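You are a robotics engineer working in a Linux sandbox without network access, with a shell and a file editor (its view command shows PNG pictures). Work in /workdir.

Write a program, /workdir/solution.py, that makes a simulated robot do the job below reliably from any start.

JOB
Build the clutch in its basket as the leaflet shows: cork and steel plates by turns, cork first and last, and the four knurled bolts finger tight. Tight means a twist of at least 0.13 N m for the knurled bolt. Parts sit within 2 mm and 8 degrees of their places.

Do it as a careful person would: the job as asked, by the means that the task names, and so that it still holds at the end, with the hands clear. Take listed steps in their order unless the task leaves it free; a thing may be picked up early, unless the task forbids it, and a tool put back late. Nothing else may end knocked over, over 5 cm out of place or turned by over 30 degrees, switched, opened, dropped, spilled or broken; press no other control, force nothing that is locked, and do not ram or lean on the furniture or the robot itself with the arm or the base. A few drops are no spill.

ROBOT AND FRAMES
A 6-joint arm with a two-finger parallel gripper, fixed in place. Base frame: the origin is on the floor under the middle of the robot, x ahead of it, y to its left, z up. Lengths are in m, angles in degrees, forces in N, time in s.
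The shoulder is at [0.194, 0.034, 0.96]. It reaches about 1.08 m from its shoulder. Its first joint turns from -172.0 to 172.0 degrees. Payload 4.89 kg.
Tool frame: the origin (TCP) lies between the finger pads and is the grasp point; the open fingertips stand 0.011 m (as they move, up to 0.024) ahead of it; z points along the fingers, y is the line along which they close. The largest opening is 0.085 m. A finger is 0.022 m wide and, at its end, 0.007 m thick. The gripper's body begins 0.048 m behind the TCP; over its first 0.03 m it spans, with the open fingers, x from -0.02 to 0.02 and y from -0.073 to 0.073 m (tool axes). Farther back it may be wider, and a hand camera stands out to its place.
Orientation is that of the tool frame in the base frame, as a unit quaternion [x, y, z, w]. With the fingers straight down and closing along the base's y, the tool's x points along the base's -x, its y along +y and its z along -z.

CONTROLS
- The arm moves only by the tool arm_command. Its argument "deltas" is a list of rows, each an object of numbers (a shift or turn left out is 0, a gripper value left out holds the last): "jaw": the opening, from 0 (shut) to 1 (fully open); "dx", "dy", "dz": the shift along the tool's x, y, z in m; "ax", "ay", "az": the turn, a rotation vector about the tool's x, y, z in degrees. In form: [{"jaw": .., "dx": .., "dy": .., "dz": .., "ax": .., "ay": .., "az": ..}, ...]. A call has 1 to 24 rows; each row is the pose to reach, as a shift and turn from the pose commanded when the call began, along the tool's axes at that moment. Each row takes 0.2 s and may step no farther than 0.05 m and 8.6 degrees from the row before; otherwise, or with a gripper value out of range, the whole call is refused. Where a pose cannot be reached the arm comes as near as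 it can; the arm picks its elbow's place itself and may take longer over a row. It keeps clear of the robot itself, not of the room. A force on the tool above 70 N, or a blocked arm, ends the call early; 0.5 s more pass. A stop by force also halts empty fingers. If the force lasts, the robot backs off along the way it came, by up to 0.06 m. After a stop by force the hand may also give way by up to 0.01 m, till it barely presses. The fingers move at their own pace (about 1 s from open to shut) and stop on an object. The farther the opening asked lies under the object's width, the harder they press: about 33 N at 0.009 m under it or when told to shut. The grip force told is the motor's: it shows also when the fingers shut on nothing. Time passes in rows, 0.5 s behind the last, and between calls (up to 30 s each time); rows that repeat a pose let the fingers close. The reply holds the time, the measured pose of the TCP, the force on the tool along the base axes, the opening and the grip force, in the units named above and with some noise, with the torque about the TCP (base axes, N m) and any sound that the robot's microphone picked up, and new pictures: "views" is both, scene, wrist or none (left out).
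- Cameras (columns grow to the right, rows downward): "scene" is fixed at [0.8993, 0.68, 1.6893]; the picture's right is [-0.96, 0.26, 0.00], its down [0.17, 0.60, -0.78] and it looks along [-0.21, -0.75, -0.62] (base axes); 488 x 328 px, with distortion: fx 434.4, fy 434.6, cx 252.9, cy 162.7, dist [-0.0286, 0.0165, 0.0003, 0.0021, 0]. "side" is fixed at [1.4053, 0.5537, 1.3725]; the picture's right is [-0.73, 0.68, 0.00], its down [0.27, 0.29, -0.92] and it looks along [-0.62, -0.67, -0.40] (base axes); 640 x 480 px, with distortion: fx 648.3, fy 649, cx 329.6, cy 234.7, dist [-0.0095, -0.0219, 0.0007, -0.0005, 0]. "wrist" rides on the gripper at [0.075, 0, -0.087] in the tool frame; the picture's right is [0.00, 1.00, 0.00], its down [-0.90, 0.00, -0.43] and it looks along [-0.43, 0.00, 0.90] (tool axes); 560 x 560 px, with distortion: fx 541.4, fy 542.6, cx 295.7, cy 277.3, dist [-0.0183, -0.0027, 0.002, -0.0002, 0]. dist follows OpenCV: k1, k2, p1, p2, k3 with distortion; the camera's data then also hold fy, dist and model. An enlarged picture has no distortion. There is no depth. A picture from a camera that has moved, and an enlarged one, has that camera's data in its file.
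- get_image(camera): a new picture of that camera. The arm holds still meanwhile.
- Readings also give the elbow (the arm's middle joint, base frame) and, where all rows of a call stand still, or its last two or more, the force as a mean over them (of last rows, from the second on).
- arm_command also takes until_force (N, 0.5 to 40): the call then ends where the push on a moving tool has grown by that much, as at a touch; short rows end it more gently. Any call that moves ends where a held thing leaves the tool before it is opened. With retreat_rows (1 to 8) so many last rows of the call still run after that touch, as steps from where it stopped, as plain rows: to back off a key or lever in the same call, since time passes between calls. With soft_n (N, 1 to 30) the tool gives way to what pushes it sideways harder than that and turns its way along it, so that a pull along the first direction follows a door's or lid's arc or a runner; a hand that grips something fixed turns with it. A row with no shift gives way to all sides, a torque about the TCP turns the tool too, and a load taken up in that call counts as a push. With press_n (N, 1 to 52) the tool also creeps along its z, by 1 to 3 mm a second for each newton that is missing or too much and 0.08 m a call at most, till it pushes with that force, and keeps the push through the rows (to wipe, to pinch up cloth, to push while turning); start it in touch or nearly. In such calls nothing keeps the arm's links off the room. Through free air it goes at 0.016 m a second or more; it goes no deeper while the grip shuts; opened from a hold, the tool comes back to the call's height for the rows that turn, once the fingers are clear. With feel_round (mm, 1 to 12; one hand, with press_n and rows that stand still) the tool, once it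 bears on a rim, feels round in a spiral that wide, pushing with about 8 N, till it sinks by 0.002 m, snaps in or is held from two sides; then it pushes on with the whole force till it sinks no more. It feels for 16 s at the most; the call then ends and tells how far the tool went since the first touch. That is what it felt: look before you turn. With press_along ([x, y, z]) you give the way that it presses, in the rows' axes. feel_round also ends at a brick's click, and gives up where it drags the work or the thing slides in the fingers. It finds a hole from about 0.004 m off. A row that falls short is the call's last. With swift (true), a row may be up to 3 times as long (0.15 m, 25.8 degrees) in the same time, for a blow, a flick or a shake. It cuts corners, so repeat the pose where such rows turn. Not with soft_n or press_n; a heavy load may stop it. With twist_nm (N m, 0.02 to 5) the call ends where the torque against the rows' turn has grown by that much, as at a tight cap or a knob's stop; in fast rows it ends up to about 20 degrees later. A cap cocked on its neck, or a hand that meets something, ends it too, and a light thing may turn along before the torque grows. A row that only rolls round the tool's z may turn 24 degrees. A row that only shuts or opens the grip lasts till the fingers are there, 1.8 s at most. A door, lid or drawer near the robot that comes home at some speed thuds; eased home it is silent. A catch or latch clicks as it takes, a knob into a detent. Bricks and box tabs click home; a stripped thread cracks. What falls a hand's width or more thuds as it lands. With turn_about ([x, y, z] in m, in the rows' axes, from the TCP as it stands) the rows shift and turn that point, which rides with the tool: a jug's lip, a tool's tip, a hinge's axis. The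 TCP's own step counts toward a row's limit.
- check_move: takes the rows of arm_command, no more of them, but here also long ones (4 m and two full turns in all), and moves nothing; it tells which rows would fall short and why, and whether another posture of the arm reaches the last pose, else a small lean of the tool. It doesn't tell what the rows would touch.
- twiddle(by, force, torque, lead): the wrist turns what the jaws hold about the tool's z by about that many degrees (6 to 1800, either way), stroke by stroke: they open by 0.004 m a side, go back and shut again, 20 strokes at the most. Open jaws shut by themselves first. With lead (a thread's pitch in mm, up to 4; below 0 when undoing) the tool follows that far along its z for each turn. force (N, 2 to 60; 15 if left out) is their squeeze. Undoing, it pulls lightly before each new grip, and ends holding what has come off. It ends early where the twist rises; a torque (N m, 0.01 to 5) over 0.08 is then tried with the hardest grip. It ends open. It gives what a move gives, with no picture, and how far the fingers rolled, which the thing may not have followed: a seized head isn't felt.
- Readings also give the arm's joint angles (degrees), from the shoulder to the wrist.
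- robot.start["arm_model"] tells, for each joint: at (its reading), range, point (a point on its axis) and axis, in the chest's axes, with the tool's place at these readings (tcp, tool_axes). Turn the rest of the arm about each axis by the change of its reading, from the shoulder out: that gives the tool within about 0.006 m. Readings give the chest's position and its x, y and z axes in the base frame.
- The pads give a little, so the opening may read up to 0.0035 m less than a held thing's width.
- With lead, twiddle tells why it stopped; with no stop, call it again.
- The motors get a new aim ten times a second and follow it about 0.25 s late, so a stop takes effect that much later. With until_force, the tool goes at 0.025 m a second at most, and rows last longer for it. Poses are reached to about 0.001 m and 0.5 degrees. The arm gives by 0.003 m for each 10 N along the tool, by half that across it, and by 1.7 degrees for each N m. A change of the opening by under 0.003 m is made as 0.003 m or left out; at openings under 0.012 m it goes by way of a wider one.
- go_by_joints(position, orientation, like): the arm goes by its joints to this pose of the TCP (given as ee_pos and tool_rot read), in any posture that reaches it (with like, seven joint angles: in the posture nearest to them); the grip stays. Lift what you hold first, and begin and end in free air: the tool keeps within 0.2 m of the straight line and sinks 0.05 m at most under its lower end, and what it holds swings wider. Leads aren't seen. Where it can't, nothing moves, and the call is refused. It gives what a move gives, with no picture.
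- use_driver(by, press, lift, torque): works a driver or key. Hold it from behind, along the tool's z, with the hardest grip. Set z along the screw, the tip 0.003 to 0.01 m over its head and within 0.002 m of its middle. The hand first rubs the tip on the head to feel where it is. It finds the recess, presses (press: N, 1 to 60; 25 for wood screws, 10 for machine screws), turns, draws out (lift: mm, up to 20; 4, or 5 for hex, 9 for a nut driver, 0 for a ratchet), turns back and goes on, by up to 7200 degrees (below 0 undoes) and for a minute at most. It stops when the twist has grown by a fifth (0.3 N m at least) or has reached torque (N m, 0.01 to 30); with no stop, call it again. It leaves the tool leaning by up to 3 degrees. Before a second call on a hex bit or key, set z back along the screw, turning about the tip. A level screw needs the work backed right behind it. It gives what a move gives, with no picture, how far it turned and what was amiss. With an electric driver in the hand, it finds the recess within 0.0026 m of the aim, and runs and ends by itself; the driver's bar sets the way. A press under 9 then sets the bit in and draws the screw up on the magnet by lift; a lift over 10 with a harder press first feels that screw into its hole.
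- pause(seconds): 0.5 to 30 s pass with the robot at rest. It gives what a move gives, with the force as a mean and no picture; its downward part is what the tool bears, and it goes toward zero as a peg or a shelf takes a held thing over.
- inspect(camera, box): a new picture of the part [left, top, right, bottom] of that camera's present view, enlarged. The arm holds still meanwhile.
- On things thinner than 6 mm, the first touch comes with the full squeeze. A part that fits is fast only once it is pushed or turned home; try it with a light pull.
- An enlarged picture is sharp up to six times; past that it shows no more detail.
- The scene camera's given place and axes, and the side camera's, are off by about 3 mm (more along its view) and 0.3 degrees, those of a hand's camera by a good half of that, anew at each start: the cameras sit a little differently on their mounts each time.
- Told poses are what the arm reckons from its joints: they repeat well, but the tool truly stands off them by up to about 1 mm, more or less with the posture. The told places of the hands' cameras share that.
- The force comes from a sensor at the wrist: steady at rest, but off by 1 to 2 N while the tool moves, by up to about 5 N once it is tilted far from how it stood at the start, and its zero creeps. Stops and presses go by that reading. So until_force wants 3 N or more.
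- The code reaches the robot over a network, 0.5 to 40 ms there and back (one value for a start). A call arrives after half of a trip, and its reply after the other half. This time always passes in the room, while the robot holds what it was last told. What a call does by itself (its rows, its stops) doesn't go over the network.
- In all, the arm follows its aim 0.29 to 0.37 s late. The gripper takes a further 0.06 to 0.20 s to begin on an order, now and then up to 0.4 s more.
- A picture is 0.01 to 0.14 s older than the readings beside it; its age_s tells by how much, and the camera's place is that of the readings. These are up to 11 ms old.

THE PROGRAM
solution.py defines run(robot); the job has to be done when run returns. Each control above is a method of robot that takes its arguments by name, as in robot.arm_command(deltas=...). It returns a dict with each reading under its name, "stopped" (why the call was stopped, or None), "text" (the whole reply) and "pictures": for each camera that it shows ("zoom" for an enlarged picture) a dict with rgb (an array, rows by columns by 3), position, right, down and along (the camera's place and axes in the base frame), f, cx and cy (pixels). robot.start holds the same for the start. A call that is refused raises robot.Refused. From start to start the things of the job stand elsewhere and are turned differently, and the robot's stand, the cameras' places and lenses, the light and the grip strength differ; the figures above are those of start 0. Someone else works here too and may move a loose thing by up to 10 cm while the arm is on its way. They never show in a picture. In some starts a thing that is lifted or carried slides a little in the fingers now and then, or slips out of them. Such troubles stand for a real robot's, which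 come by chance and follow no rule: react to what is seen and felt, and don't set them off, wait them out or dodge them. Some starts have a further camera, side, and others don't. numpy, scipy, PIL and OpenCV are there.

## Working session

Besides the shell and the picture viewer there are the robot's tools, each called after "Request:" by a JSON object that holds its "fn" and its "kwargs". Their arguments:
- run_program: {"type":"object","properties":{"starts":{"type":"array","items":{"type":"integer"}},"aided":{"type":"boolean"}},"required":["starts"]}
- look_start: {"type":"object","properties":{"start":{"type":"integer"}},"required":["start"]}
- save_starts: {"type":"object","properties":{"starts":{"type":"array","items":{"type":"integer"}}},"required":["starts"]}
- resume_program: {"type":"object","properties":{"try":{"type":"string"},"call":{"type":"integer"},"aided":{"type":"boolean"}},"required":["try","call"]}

Start 0 reads:
clock: 0.0
ee_pos: [0.3007, -0.4032, 1.0817]
tool_rot: [0.0, 1.0, 0.001, 0.0]
contact_force: [0.0, 0.0, 0.0]
wrist_torque: [0.0, 0.0, 0.0]
gripper_width: 0.0853
grasp_force: 0.0
joint angles: [-75.8, -5.0, 0.0, 103.7, 98.6, 89.9, -75.8]
elbow: [0.058, 0.038, 1.3829]
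chest position: [-0.0, -0.0002, 0.96]
chest axes: [[1.0, 0.0, 0.0], [0.0, 1.0, 0.0], [0.0, 0.0, 1.0]]
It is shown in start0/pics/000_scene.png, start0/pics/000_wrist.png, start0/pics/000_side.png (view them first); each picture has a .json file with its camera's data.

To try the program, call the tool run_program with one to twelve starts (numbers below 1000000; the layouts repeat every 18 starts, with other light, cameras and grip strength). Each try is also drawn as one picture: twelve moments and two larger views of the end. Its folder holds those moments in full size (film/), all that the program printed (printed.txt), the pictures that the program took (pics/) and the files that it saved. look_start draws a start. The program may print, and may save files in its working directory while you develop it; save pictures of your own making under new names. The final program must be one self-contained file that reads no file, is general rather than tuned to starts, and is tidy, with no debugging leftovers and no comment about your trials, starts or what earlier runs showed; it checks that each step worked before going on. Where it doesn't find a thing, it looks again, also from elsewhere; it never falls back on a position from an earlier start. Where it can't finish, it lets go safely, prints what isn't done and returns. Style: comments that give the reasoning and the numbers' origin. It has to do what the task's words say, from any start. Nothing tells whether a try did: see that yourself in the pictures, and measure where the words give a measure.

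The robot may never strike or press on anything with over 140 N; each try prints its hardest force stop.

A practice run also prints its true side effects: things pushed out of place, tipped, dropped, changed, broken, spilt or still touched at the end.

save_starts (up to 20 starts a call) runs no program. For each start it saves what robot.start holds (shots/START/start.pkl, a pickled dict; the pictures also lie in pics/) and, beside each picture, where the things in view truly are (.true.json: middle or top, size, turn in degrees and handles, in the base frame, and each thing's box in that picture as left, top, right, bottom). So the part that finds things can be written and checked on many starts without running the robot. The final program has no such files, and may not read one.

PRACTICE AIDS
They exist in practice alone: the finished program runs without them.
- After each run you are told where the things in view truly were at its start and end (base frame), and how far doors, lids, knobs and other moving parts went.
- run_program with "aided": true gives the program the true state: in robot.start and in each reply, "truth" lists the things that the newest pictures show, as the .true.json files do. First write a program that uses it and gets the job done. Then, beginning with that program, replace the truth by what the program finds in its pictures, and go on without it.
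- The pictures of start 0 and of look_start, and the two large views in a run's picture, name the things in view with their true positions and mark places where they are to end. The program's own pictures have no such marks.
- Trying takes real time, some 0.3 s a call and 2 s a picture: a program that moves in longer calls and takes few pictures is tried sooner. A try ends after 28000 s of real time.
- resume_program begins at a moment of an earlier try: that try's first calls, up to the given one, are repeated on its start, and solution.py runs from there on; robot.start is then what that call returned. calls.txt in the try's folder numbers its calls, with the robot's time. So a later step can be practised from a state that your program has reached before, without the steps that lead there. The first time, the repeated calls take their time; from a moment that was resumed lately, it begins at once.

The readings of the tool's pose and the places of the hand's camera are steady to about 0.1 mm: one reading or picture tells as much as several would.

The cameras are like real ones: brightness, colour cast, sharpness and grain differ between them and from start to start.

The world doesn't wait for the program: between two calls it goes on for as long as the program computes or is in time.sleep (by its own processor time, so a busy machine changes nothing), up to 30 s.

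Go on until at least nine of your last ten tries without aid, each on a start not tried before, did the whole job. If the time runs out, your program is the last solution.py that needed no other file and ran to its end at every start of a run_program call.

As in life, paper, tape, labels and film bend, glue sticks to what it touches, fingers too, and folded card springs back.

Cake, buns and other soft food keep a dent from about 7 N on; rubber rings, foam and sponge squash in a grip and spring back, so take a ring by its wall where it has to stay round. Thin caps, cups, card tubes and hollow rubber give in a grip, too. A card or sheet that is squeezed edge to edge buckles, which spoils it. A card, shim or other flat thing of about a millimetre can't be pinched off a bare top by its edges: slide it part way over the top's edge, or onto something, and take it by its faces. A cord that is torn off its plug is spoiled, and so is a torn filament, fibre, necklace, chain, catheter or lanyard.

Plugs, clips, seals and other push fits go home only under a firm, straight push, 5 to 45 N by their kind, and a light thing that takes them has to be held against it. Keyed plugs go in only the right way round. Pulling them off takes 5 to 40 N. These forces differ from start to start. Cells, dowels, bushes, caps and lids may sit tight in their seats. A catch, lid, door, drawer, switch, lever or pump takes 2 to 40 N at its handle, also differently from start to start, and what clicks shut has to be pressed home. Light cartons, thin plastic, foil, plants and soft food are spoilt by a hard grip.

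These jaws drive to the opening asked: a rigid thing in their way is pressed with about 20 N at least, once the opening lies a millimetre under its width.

```bash
cd /workdir; ls -laR . | head -50; cat start0/pics/*.json; nproc; free -g; python3 -c "import cv2, numpy, scipy; print(cv2.__version__, numpy.__version__, scipy.__version__)"
```

```text
.:
total 16
drwxr-xr-x  4 agent agent 4096 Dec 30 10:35 .
drwxr-xr-x 22 root  root  4096 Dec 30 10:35 ..
drwxr-xr-x  2 agent agent 4096 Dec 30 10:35 pics
drwxr-xr-x  3 agent agent 4096 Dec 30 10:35 start0

./pics:
total 8
drwxr-xr-x 2 agent agent 4096 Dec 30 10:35 .
drwxr-xr-x 4 agent agent 4096 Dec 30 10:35 ..

./start0:
total 12
drwxr-xr-x 3 agent agent 4096 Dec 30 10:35 .
drwxr-xr-x 4 agent agent 4096 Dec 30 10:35 ..
drwxr-xr-x 2 agent agent 4096 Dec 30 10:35 pics

./start0/pics:
total 1184
drwxr-xr-x 2 agent agent   4096 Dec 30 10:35 .
drwxr-xr-x 3 agent agent   4096 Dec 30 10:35 ..
-rw-r--r-- 1 agent agent    273 Jan  1  1970 000_scene.json
-rw-r--r-- 1 agent agent 265105 Jan  1  1970 000_scene.png
-rw-r--r-- 1 agent agent    278 Jan  1  1970 000_side.json
-rw-r--r-- 1 agent agent 448060 Jan  1  1970 000_side.png
-rw-r--r-- 1 agent agent    275 Jan  1  1970 000_wrist.json
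-rw-r--r-- 1 agent agent 471743 Jan  1  1970 000_wrist.png
{"position": [0.8993, 0.68, 1.6893], "right": [-0.9643, 0.2649, 0.0], "down": [0.1652, 0.6014, -0.7817], "along": [-0.207, -0.7538, -0.6236], "f": 434.4, "cx": 252.9, "cy": 162.7, "fy": 434.6, "dist": [-0.0286, 0.0165, 0.0003, 0.0021, 0], "model": "radial", "age_s": 0.097}{"position": [1.4053, 0.5537, 1.3725], "right": [-0.7349, 0.6782, 0.0], "down": [0.2708, 0.2934, -0.9168], "along": [-0.6218, -0.6738, -0.3993], "f": 648.3, "cx": 329.6, "cy": 234.7, "fy": 649.0, "dist": [-0.0095, -0.0219, 0.0007, -0.0005, 0], "model": "radial", "age_s": 0.097}{"position": [0.2266, -0.4027, 1.1679], "right": [-0.0002, 1.0, 0.0032], "down": [0.9026, -0.0012, 0.4306], "along": [0.4306, 0.003, -0.9026], "f": 541.4, "cx": 295.7, "cy": 277.3, "fy": 542.6, "dist": [-0.0183, -0.0027, 0.002, -0.0002, 0], "model": "radial", "age_s": 0.047}2
               total        used        free      shared  buff/cache   available
Mem:               3           0           3           0           0           3
Swap:              0           0           0
4.12.0 2.3.5 1.16.1
```

View /workdir/start0/pics/000_scene.png

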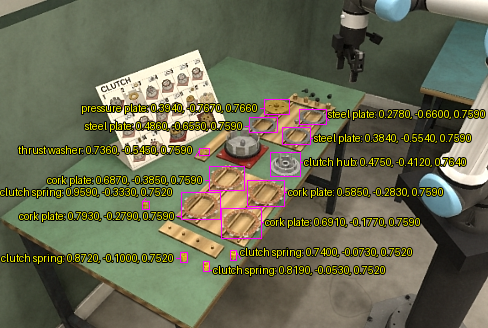

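View /workdir/start0/pics/000_wrist.png

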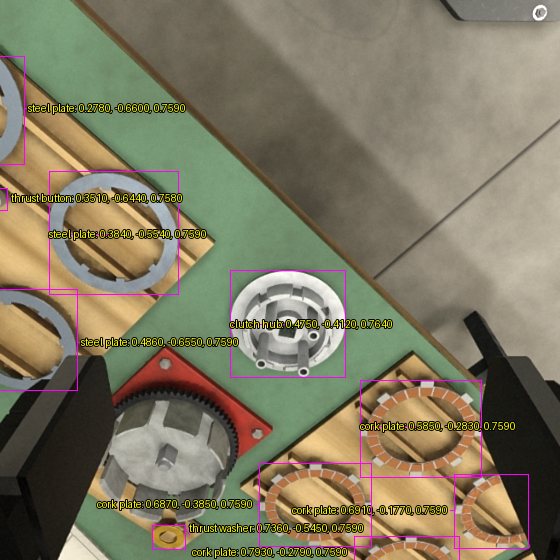

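View /workdir/start0/pics/000_side.png

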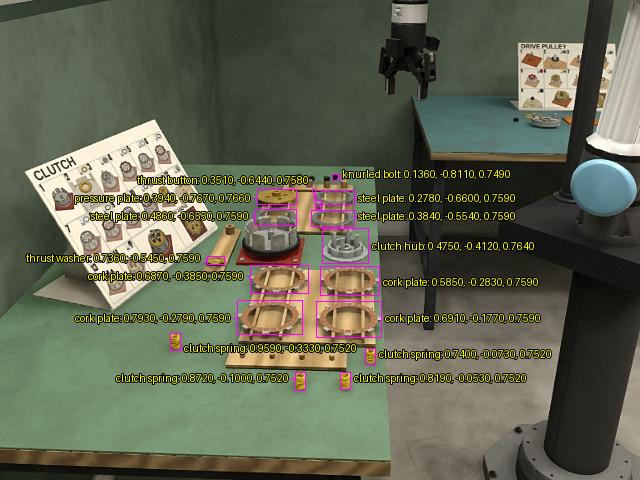

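Request:
{"fn": "save_starts", "kwargs": {"starts": [0,1,2,3,4,5,6,7,8,9,10,11,12,13,14,15,16,17]}}

```text
shots/0: start.pkl, pics/000_scene.true.json, pics/000_wrist.true.json, pics/000_side.true.json
shots/1: start.pkl, pics/000_scene.true.json, pics/000_wrist.true.json, pics/000_side.true.json
shots/2: start.pkl, pics/000_scene.true.json, pics/000_wrist.true.json, pics/000_side.true.json
shots/3: start.pkl, pics/000_scene.true.json, pics/000_wrist.true.json, pics/000_side.true.json
shots/4: start.pkl, pics/000_scene.true.json, pics/000_wrist.true.json, pics/000_side.true.json
shots/5: start.pkl, pics/000_scene.true.json, pics/000_wrist.true.json, pics/000_side.true.json
shots/6: start.pkl, pics/000_scene.true.json, pics/000_wrist.true.json, pics/000_side.true.json
shots/7: start.pkl, pics/000_scene.true.json, pics/000_wrist.true.json, pics/000_side.true.json
shots/8: start.pkl, pics/000_scene.true.json, pics/000_wrist.true.json, pics/000_side.true.json
shots/9: start.pkl, pics/000_scene.true.json, pics/000_wrist.true.json, pics/000_side.true.json
shots/10: start.pkl, pics/000_scene.true.json, pics/000_wrist.true.json, pics/000_side.true.json
shots/11: start.pkl, pics/000_scene.true.json, pics/000_wrist.true.json, pics/000_side.true.json
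shots/12: start.pkl, pics/000_scene.true.json, pics/000_wrist.true.json, pics/000_side.true.json
shots/13: start.pkl, pics/000_scene.true.json, pics/000_wrist.true.json, pics/000_side.true.json
shots/14: start.pkl, pics/000_scene.true.json, pics/000_wrist.true.json, pics/000_side.true.json
shots/15: start.pkl, pics/000_scene.true.json, pics/000_wrist.true.json, pics/000_side.true.json
shots/16: start.pkl, pics/000_scene.true.json, pics/000_wrist.true.json, pics/000_side.true.json
shots/17: start.pkl, pics/000_scene.true.json, pics/000_wrist.true.json, pics/000_side.true.json
```

```bash
cd /workdir; ls shots/0 shots/0/pics; cat shots/0/pics/000_scene.true.json; echo; cat shots/0/pics/000_side.true.json | head -c 3000; python3 -c "
import pickle
d=pickle.load(open('shots/0/start.pkl','rb'))
for k,v in d.items():
    if k!='pictures': print(k, v)
for k,v in d['pictures'].items(): print(k,{a:(b if a!='rgb' else b.shape) for a,b in v.items()})
"
```

```text
shots/0:
pics
start.pkl

shots/0/pics:
000_scene.json
000_scene.png
000_scene.true.json
000_side.json
000_side.png
000_side.true.json
000_wrist.json
000_wrist.png
000_wrist.true.json
{"time_s": 0.0, "things": [{"name": "thrust washer", "centre": [0.736, -0.545, 0.759], "size": [0.036, 0.036, 0.002], "yaw": -135.0, "tilt": 0, "foot_top_z": [0.758, 0.76], "box": [199, 148, 209, 155]}, {"name": "clutch hub", "centre": [0.475, -0.412, 0.764], "size": [0.105, 0.105, 0.048], "yaw": 167.0, "tilt": 0, "foot_top_z": [0.74, 0.788], "box": [270, 152, 300, 176]}, {"name": "pressure plate", "centre": [0.394, -0.767, 0.766], "size": [0.105, 0.105, 0.016], "yaw": -157.0, "tilt": 0, "foot_top_z": [0.758, 0.774], "box": [264, 99, 289, 114]}, {"name": "cork plate", "centre": [0.691, -0.177, 0.759], "size": [0.118, 0.118, 0.003], "yaw": -135.0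, "tilt": 0, "foot_top_z": [0.758, 0.761], "box": [221, 208, 261, 238]}, {"name": "steel plate", "centre": [0.384, -0.554, 0.759], "size": [0.105, 0.105, 0.002], "yaw": -135.0, "tilt": 0, "foot_top_z": [0.758, 0.76], "box": [282, 127, 310, 144]}, {"name": "cork plate", "centre": [0.585, -0.283, 0.759], "size": [0.118, 0.118, 0.003], "yaw": -135.0, "tilt": 0, "foot_top_z": [0.758, 0.761], "box": [247, 180, 284, 206]}, {"name": "steel plate", "centre": [0.278, -0.66, 0.759], "size": [0.105, 0.105, 0.002], "yaw": -135.0, "tilt": 0, "foot_top_z": [0.758, 0.76], "box": [299, 109, 326, 124]}, {"name": "cork plate", "centre": [0.793, -0.279, 0.759], "size": [0.118, 0.118, 0.003], "yaw": -135.0, "tilt": 0, "foot_top_z": [0.758, 0.761], "box": [181, 192, 220, 219]}, {"name": "steel plate", "centre": [0.486, -0.655, 0.759], "size": [0.105, 0.105, 0.002], "yaw": -135.0, "tilt": 0, "foot_top_z": [0.758, 0.76], "box": [249, 117, 277, 132]}, {"name": "cork plate", "centre": [0.687, -0.385, 0.759], "size": [0.118, 0.118, 0.003], "yaw": -135.0, "tilt": 0, "foot_top_z": [0.758, 0.761], "box": [209, 166, 244, 190]}, {"name": "thrust button", "centre": [0.351, -0.644, 0.758], "size": [0.017, 0.017, 0.02], "yaw": -61.0, "tilt": 0, "foot_top_z": [0.748, 0.768]}, {"name": "clutch spring", "centre": [0.872, -0.1, 0.752], "size": [0.016, 0.016, 0.024], "yaw": -84.0, "tilt": 0, "foot_top_z": [0.74, 0.764], "box": [180, 252, 187, 262]}, {"name": "clutch spring", "centre": [0.74, -0.073, 0.752], "size": [0.016, 0.016, 0.024], "yaw": 120.0, "tilt": 0, "foot_top_z": [0.74, 0.764], "box": [230, 250, 236, 260]}, {"name": "clutch spring", "centre": [0.959, -0.333, 0.752], "size": [0.016, 0.016, 0.024], "yaw": 38.0, "tilt": 0, "foot_top_z": [0.74, 0.764], "box": [142, 201, 149, 209]}, {"name": "clutch spring",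 "centre": [0.819, -0.053, 0.752], "size": [0.016, 0.016, 0.024], "yaw": -172.0, "tilt": 0, "foot_top_z": [0.74, 0.764], "box": [203, 261, 209, 271]}, {"name": "knurled bolt", "centre": [0.136, -0.811, 0.749], "size": [0.018, 0.018, 0.027], "yaw": -135.0, "tilt": 90, "foot_top_z": [0.74, 0.758]}]}
{"time_s": 0.0, "things": [{"name": "thrust washer", "centre": [0.736, -0.545, 0.759], "size": [0.036, 0.036, 0.002], "yaw": -135.0, "tilt": 0, "foot_top_z": [0.758, 0.76], "box": [207, 256, 224, 264]}, {"name": "clutch hub", "centre": [0.475, -0.412, 0.764], "size": [0.105, 0.105, 0.048], "yaw": 167.0, "tilt": 0, "foot_top_z": [0.74, 0.788], "box": [322, 228, 368, 263]}, {"name": "pressure plate", "centre": [0.394, -0.767, 0.766], "size": [0.105, 0.105, 0.016], "yaw": -157.0, "tilt": 0, "foot_top_z": [0.758, 0.774], "box": [257, 189, 296, 204]}, {"name": "cork plate", "centre": [0.691, -0.177, 0.759], "size": [0.118, 0.118, 0.003], "yaw": -135.0, "tilt": 0, "foot_top_z": [0.758, 0.761], "box": [316, 301, 381, 337]}, {"name": "steel plate", "centre": [0.384, -0.554, 0.759], "size": [0.105, 0.105, 0.002], "yaw": -135.0, "tilt": 0, "foot_top_z": [0.758, 0.76], "box": [311, 210, 354, 226]}, {"name": "cork plate", "centre": [0.585, -0.283, 0.759], "size": [0.118, 0.118, 0.003], "yaw": -135.0, "tilt": 0, "foot_top_z": [0.758, 0.761], "box": [320, 266, 379, 295]}, {"name": "steel plate", "centre": [0.278, -0.66, 0.759], "size": [0.105, 0.105, 0.002], "yaw": -135.0, "tilt": 0, "foot_top_z": [0.758, 0.76], "box": [315, 190, 354, 204]}, {"name": "cork plate", "centre": [0.793, -0.279, 0.759], "size": [0.118, 0.118, 0.003], "yaw": -135.0, "tilt": 0, "foot_top_z": [0.758, 0.761], "box": [237, 300, 302, 334]}, {"name": "steel plate", "centre": [0.486, -0.655, 0.759], "size": [0.105, 0.105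, 0.002], "yaw": -135.0, "tilt": 0, "foot_top_z": [0.758, 0.76], "box": [255, 209, 296, 225]}, {"name": "cork plate", "centre": [0.687, -0.385, 0.759], "size": [0.118, 0.118, 0.003], "yaw": -135.0, "tilt": 0, "foot_top_z": [0.758, 0.761], "box": [250, 265, 308, 293]}, {"name": "thrust button", "centre": [0.351, -0.644, 0.758], "size": [0.017, 0.017, 0.02], "yaw": -61.0, "tilt": 0, "foot_top_z": [0.748, 0.768], "box": [315, 200, 321, 209]}, {"name": "clutch spring", "centre": [0.872, -0.1, 0.752], "size": [0.016, 0.016, 0.024], "yaw": -84.0, "tilt": 0, "foot_top_z": [0.74, 0.764], "box": [295, 372, 305, 390]}, {"name": "clutch spring", "centre": [0.74, -0.073, 0.752], "size": [0.016, 0.016, 0.024], "yaw": 120.0, "tilt": 0, "foot_top_z": [0.74, 0.764], "box": [365, 348, 375, 364]}, {"name": "clutch spring", "centre": [0.959, -0.333, 0.752], "size": [0.016, 0.016, 0.024], "yaw": 38.0, "tilt": 0, "foot_top_z": [0.74, 0.764], "box": [170, 333, 180, 350]}, {"name": "clutch spring", "centre": [0.819, -0.053, 0.752], "size": [0.016, 0.016, 0.024], "yaw": -172.0, "tilt": 0, "foot_top_z": [0.74, 0.764], "box": [340, 372, 350, 389]}, {"name": "knurled bolt", "centre": [0.136, -0.811, 0.749], "size": [0.018, 0.018, 0.027], "yaw": -135.0, "tilt": 90, "foot_top_z": [0.74, 0.758], "box": [332, 174, 338, 180]}]}stopped None
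text clock: 0.0
ee_pos: [0.3007, -0.4032, 1.0817]
tool_rot: [0.0, 1.0, 0.001, 0.0]
contact_force: [0.0, 0.0, 0.0]
wrist_torque: [0.0, 0.0, 0.0]
gripper_width: 0.0853
grasp_force: 0.0
joint angles: [-75.8, -5.0, 0.0, 103.7, 98.6, 89.9, -75.8]
elbow: [0.058, 0.038, 1.3829]
chest position: [-0.0, -0.0002, 0.96]
chest axes: [[1.0, 0.0, 0.0], [0.0, 1.0, 0.0], [0.0, 0.0, 1.0]]
clock 0.0
ee_pos [0.3007, -0.4032, 1.0817]
tool_rot [0.0, 1.0, 0.001, 0.0]
contact_force [0.0, 0.0, 0.0]
wrist_torque [0.0, 0.0, 0.0]
gripper_width 0.0853
grasp_force 0.0
joint angles [-75.8, -5.0, 0.0, 103.7, 98.6, 89.9, -75.8]
elbow [0.058, 0.038, 1.3829]
chest position [-0.0, -0.0002, 0.96]
chest axes [[1.0, 0.0, 0.0], [0.0, 1.0, 0.0], [0.0, 0.0, 1.0]]
arm_model {'at': [-75.77, -4.99, 0.0, 103.74, 98.64, 89.93, -75.79], 'range': [[-170.0, 170.0], [-95.0, 112.0], [0.0, 0.0], [2.0, 164.0], [-66.0, 273.0], [-170.0, 170.0], [-175.0, 175.0]], 'point': [[0.06, 0.0, 0.0], [0.1938, 0.0339, 0.0], [0.1938, 0.0339, 0.0], [0.0577, 0.0376, 0.4234], [0.1529, -0.338, 0.3638], [0.276, -0.3068, 0.3638], [0.3007, -0.4035, 0.2636]], 'axis': [[0.0, 0.0, 1.0], [0.9693, 0.2458, 0.0], [0.0, 0.0, 0.0], [0.9693, 0.2458, 0.0], [-0.9693, -0.2458, 0.0], [-0.2458, 0.9693, 0.0019], [0.0008, 0.0022, -1.0]], 'slides': [False, False, False, False, False, False, False], 'tcp': [0.3008, -0.4032, 0.1215], 'tool_axes': [[-1.0, -0.0003, -0.0008], [-0.0003, 1.0, 0.0022], [0.0008, 0.0022, -1.0]]}
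scene {'position': array([0.8993, 0.68  , 1.6893]), 'right': array([-0.9643,  0.2649,  0.    ]), 'down': array([ 0.1652,  0.6014, -0.7817]), 'along': array([-0.207 , -0.7538, -0.6236]), 'f': 434.4, 'cx': 252.9, 'cy': 162.7, 'fy': 434.6, 'dist': array([-0.0286,  0.0165,  0.0003,  0.0021,  0.    ]), 'model': 'radial', 'age_s': 0.097, 'rgb': (328, 488, 3)}
wrist {'position': array([ 0.2266, -0.4027,  1.1679]), 'right': array([-2.0e-04,  1.0e+00,  3.2e-03]), 'down': array([ 0.9026, -0.0012,  0.4306]), 'along': array([ 0.4306,  0.003 , -0.9026]), 'f': 541.4, 'cx': 295.7, 'cy': 277.3, 'fy': 542.6, 'dist': array([-0.0183, -0.0027,  0.002 , -0.0002,  0.    ]), 'model': 'radial', 'age_s': 0.047, 'rgb': (560, 560, 3)}
side {'position': array([1.4053, 0.5537, 1.3725]), 'right': array([-0.7349,  0.6782,  0.    ]), 'down': array([ 0.2708,  0.2934, -0.9168]), 'along': array([-0.6218, -0.6738, -0.3993]), 'f': 648.3, 'cx': 329.6, 'cy': 234.7, 'fy': 649.0, 'dist': array([-0.0095, -0.0219,  0.0007, -0.0005,  0.    ]), 'model': 'radial', 'age_s': 0.097, 'rgb': (480, 640, 3)}
```

```bash
cd /workdir; python3 -c "
import pickle, json, cv2, numpy as np
ims=[];ws=[]
for s in range(18):
    d=pickle.load(open(f'shots/{s}/start.pkl','rb'))
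    p=d['pictures']
    print(s, d['ee_pos'], d['tool_rot'], d['joint angles'], d['chest position'], {k:(v['rgb'].shape, round(v['f']), np.round(v['position'],2).tolist()) for k,v in p.items()})
    im=cv2.resize(p['scene']['rgb'],(488,328))[:,:,::-1].copy(); cv2.putText(im,str(s),(5,20),0,0.7,(0,255,255),2); ims.append(im)
    im=cv2.resize(p['wrist']['rgb'],(330,330))[:,:,::-1].copy(); cv2.putText(im,str(s),(5,20),0,0.7,(0,255,255),2); ws.append(im)
cv2.imwrite('pics/all_scene_a.png', np.vstack([np.hstack(ims[i:i+3]) for i in range(0,9,3)]))
cv2.imwrite('pics/all_scene_b.png', np.vstack([np.hstack(ims[i:i+3]) for i in range(9,18,3)]))
cv2.imwrite('pics/all_wrist.png', np.vstack([np.hstack(ws[i:i+6]) for i in range(0,18,6)]))
"
```

```text
0 [0.3007, -0.4032, 1.0817] [0.0, 1.0, 0.001, 0.0] [-75.8, -5.0, 0.0, 103.7, 98.6, 89.9, -75.8] [-0.0, -0.0002, 0.96] {'scene': ((328, 488, 3), 434, [0.9, 0.68, 1.69]), 'wrist': ((560, 560, 3), 541, [0.23, -0.4, 1.17]), 'side': ((480, 640, 3), 648, [1.41, 0.55, 1.37])}
1 [0.3982, -0.2456, 1.1132] [0.001, 1.0, 0.0, 0.0] [-54.7, -13.0, 0.0, 105.8, 92.8, 90.0, -54.6] [0.0, -0.0001, 0.96] {'scene': ((328, 488, 3), 289, [-0.21, -0.62, 1.66]), 'wrist': ((560, 560, 3), 541, [0.32, -0.24, 1.2]), 'side': ((480, 640, 3), 648, [0.83, 0.76, 1.2])}
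2 [0.586, -0.2123, 1.0507] [0.0, 1.0, 0.0, 0.0] [-35.7, 9.3, 0.0, 93.4, 102.8, 90.0, -35.7] [0.0001, -0.0001, 0.9599] {'scene': ((328, 488, 3), 288, [0.11, -0.65, 1.86]), 'wrist': ((560, 560, 3), 541, [0.51, -0.21, 1.14]), 'side': ((480, 640, 3), 586, [0.63, 0.44, 1.15])}
3 [0.4728, -0.2718, 1.1084] [0.0, 1.0, 0.0, 0.0] [-49.1, -2.0, 0.0, 97.0, 95.0, 90.0, -49.1] [-0.0001, -0.0001, 0.96] {'scene': ((328, 488, 3), 416, [-0.34, -0.86, 1.92]), 'wrist': ((560, 560, 3), 541, [0.4, -0.27, 1.2]), 'side': ((480, 640, 3), 526, [0.51, 0.56, 1.13])}
4 [0.5577, 0.0578, 1.0171] [0.0, 1.0, 0.0, 0.0] [-8.9, 1.5, 0.0, 107.2, 108.7, 90.0, -8.9] [-0.0002, 0.0, 0.9601] {'scene': ((328, 488, 3), 343, [-0.29, 0.49, 1.51]), 'wrist': ((560, 560, 3), 541, [0.48, 0.06, 1.1]), 'side': ((480, 640, 3), 648, [0.84, -0.99, 1.22])}
5 [0.5887, -0.0418, 1.0376] [-0.002, 1.0, -0.001, 0.0] [-19.1, 4.8, 0.0, 100.6, 105.4, 90.1, -19.3] [0.0001, -0.0002, 0.9599] {'scene': ((328, 488, 3), 353, [0.49, -0.12, 1.83]), 'wrist': ((560, 560, 3), 541, [0.51, -0.04, 1.12]), 'side': ((480, 640, 3), 562, [-0.48, -0.61, 1.26])}
6 [0.4482, -0.3176, 1.0921] [-0.001, 1.0, 0.0, 0.0] [-54.8, -0.7, 0.0, 98.2, 97.5, 90.0, -54.9] [0.0001, -0.0001, 0.9601] {'scene': ((328, 488, 3), 338, [-0.22, -0.62, 1.71]), 'wrist': ((560, 560, 3), 541, [0.37, -0.32, 1.18]), 'side': ((480, 640, 3), 605, [0.61, 0.55, 1.14])}
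7 [0.5689, -0.2577, 1.0442] [0.001, 1.0, -0.001, 0.002] [-40.5, 9.8, 0.0, 93.9, 103.9, 89.9, -40.4] [0.0001, 0.0001, 0.96] {'scene': ((328, 488, 3), 408, [-0.47, -0.62, 1.89]), 'wrist': ((560, 560, 3), 541, [0.49, -0.26, 1.13]), 'side': ((480, 640, 3), 557, [0.59, 0.53, 1.32])}
8 [0.3452, -0.4362, 1.1013] [-0.001, 1.0, 0.0, 0.0] [-71.7, 1.9, 0.0, 94.2, 96.1, 90.0, -71.8] [-0.0002, -0.0001, 0.9599] {'scene': ((328, 488, 3), 338, [0.96, 0.36, 1.56]), 'wrist': ((560, 560, 3), 541, [0.27, -0.44, 1.19]), 'side': ((480, 640, 3), 648, [0.83, 0.99, 1.19])}
9 [0.1251, -0.5629, 1.021] [0.0, 1.0, 0.0, 0.0] [-97.1, 10.3, 0.0, 96.8, 107.0, 90.0, -97.1] [-0.0, -0.0001, 0.96] {'scene': ((328, 488, 3), 434, [0.89, 0.82, 1.67]), 'wrist': ((560, 560, 3), 541, [0.05, -0.56, 1.11]), 'side': ((480, 640, 3), 554, [0.44, 0.7, 1.18])}
10 [0.4637, -0.1746, 1.1047] [0.0, 1.0, -0.001, 0.0] [-41.1, -9.7, 0.0, 104.5, 94.8, 90.0, -41.1] [0.0001, 0.0, 0.9599] {'scene': ((328, 488, 3), 301, [-0.04, -0.74, 1.75]), 'wrist': ((560, 560, 3), 541, [0.39, -0.18, 1.19]), 'side': ((480, 640, 3), 583, [1.01, 0.47, 1.12])}
11 [0.2668, -0.4615, 1.0629] [0.0, 1.0, 0.0, 0.0] [-81.2, 0.5, 0.0, 101.3, 101.8, 90.0, -81.2] [-0.0001, -0.0002, 0.96] {'scene': ((328, 488, 3), 373, [0.48, 0.42, 1.5]), 'wrist': ((560, 560, 3), 541, [0.19, -0.46, 1.15]), 'side': ((480, 640, 3), 648, [1.04, 0.78, 1.2])}
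12 [0.1775, -0.4698, 1.0743] [0.0, 1.0, 0.0, 0.0] [-92.0, -2.8, 0.0, 102.8, 100.0, 90.0, -92.0] [-0.0001, 0.0001, 0.96] {'scene': ((328, 488, 3), 375, [0.65, 0.08, 1.76]), 'wrist': ((560, 560, 3), 541, [0.1, -0.47, 1.16]), 'side': ((480, 640, 3), 587, [-0.43, -0.55, 1.3])}
13 [0.48, -0.2041, 1.1066] [-0.001, 1.0, 0.0, -0.001] [-42.5, -5.7, 0.0, 100.7, 94.9, 90.1, -42.6] [-0.0002, -0.0, 0.9599] {'scene': ((328, 488, 3), 400, [-0.48, -0.38, 1.47]), 'wrist': ((560, 560, 3), 541, [0.41, -0.2, 1.19]), 'side': ((480, 640, 3), 556, [0.59, 0.52, 1.31])}
14 [0.6288, -0.1175, 1.0547] [0.0, 1.0, 0.0, 0.0] [-25.0, 11.1, 0.0, 90.8, 101.9, 90.0, -25.0] [-0.0, 0.0001, 0.9602] {'scene': ((328, 488, 3), 320, [0.04, -0.48, 1.87]), 'wrist': ((560, 560, 3), 541, [0.55, -0.12, 1.14]), 'side': ((480, 640, 3), 648, [1.04, 0.88, 1.19])}
15 [-0.0823, -0.7717, 0.9842] [0.0, 1.0, 0.0, 0.0] [-110.3, 42.0, 0.0, 55.3, 97.3, 90.0, -110.3] [0.0001, 0.0002, 0.96] {'scene': ((328, 488, 3), 434, [0.63, 0.64, 1.67]), 'wrist': ((560, 560, 3), 541, [-0.16, -0.77, 1.07]), 'side': ((480, 640, 3), 617, [0.73, 0.47, 1.08])}
16 [0.3052, -0.5036, 1.0759] [-0.001, 1.0, 0.0, 0.0] [-77.9, 7.7, 0.0, 91.5, 99.2, 90.0, -77.9] [0.0001, 0.0002, 0.96] {'scene': ((328, 488, 3), 434, [1.11, 0.5, 1.8]), 'wrist': ((560, 560, 3), 541, [0.23, -0.5, 1.16]), 'side': ((480, 640, 3), 621, [1.03, 0.47, 1.12])}
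17 [0.6243, -0.045, 1.0847] [0.0, 1.0, 0.0, 0.0] [-18.3, 8.3, 0.0, 89.6, 97.9, 90.0, -18.3] [0.0001, 0.0001, 0.96] {'scene': ((328, 488, 3), 405, [-0.36, -0.29, 1.47]), 'wrist': ((560, 560, 3), 541, [0.55, -0.04, 1.17]), 'side': ((480, 640, 3), 581, [1.22, 0.35, 1.09])}
```

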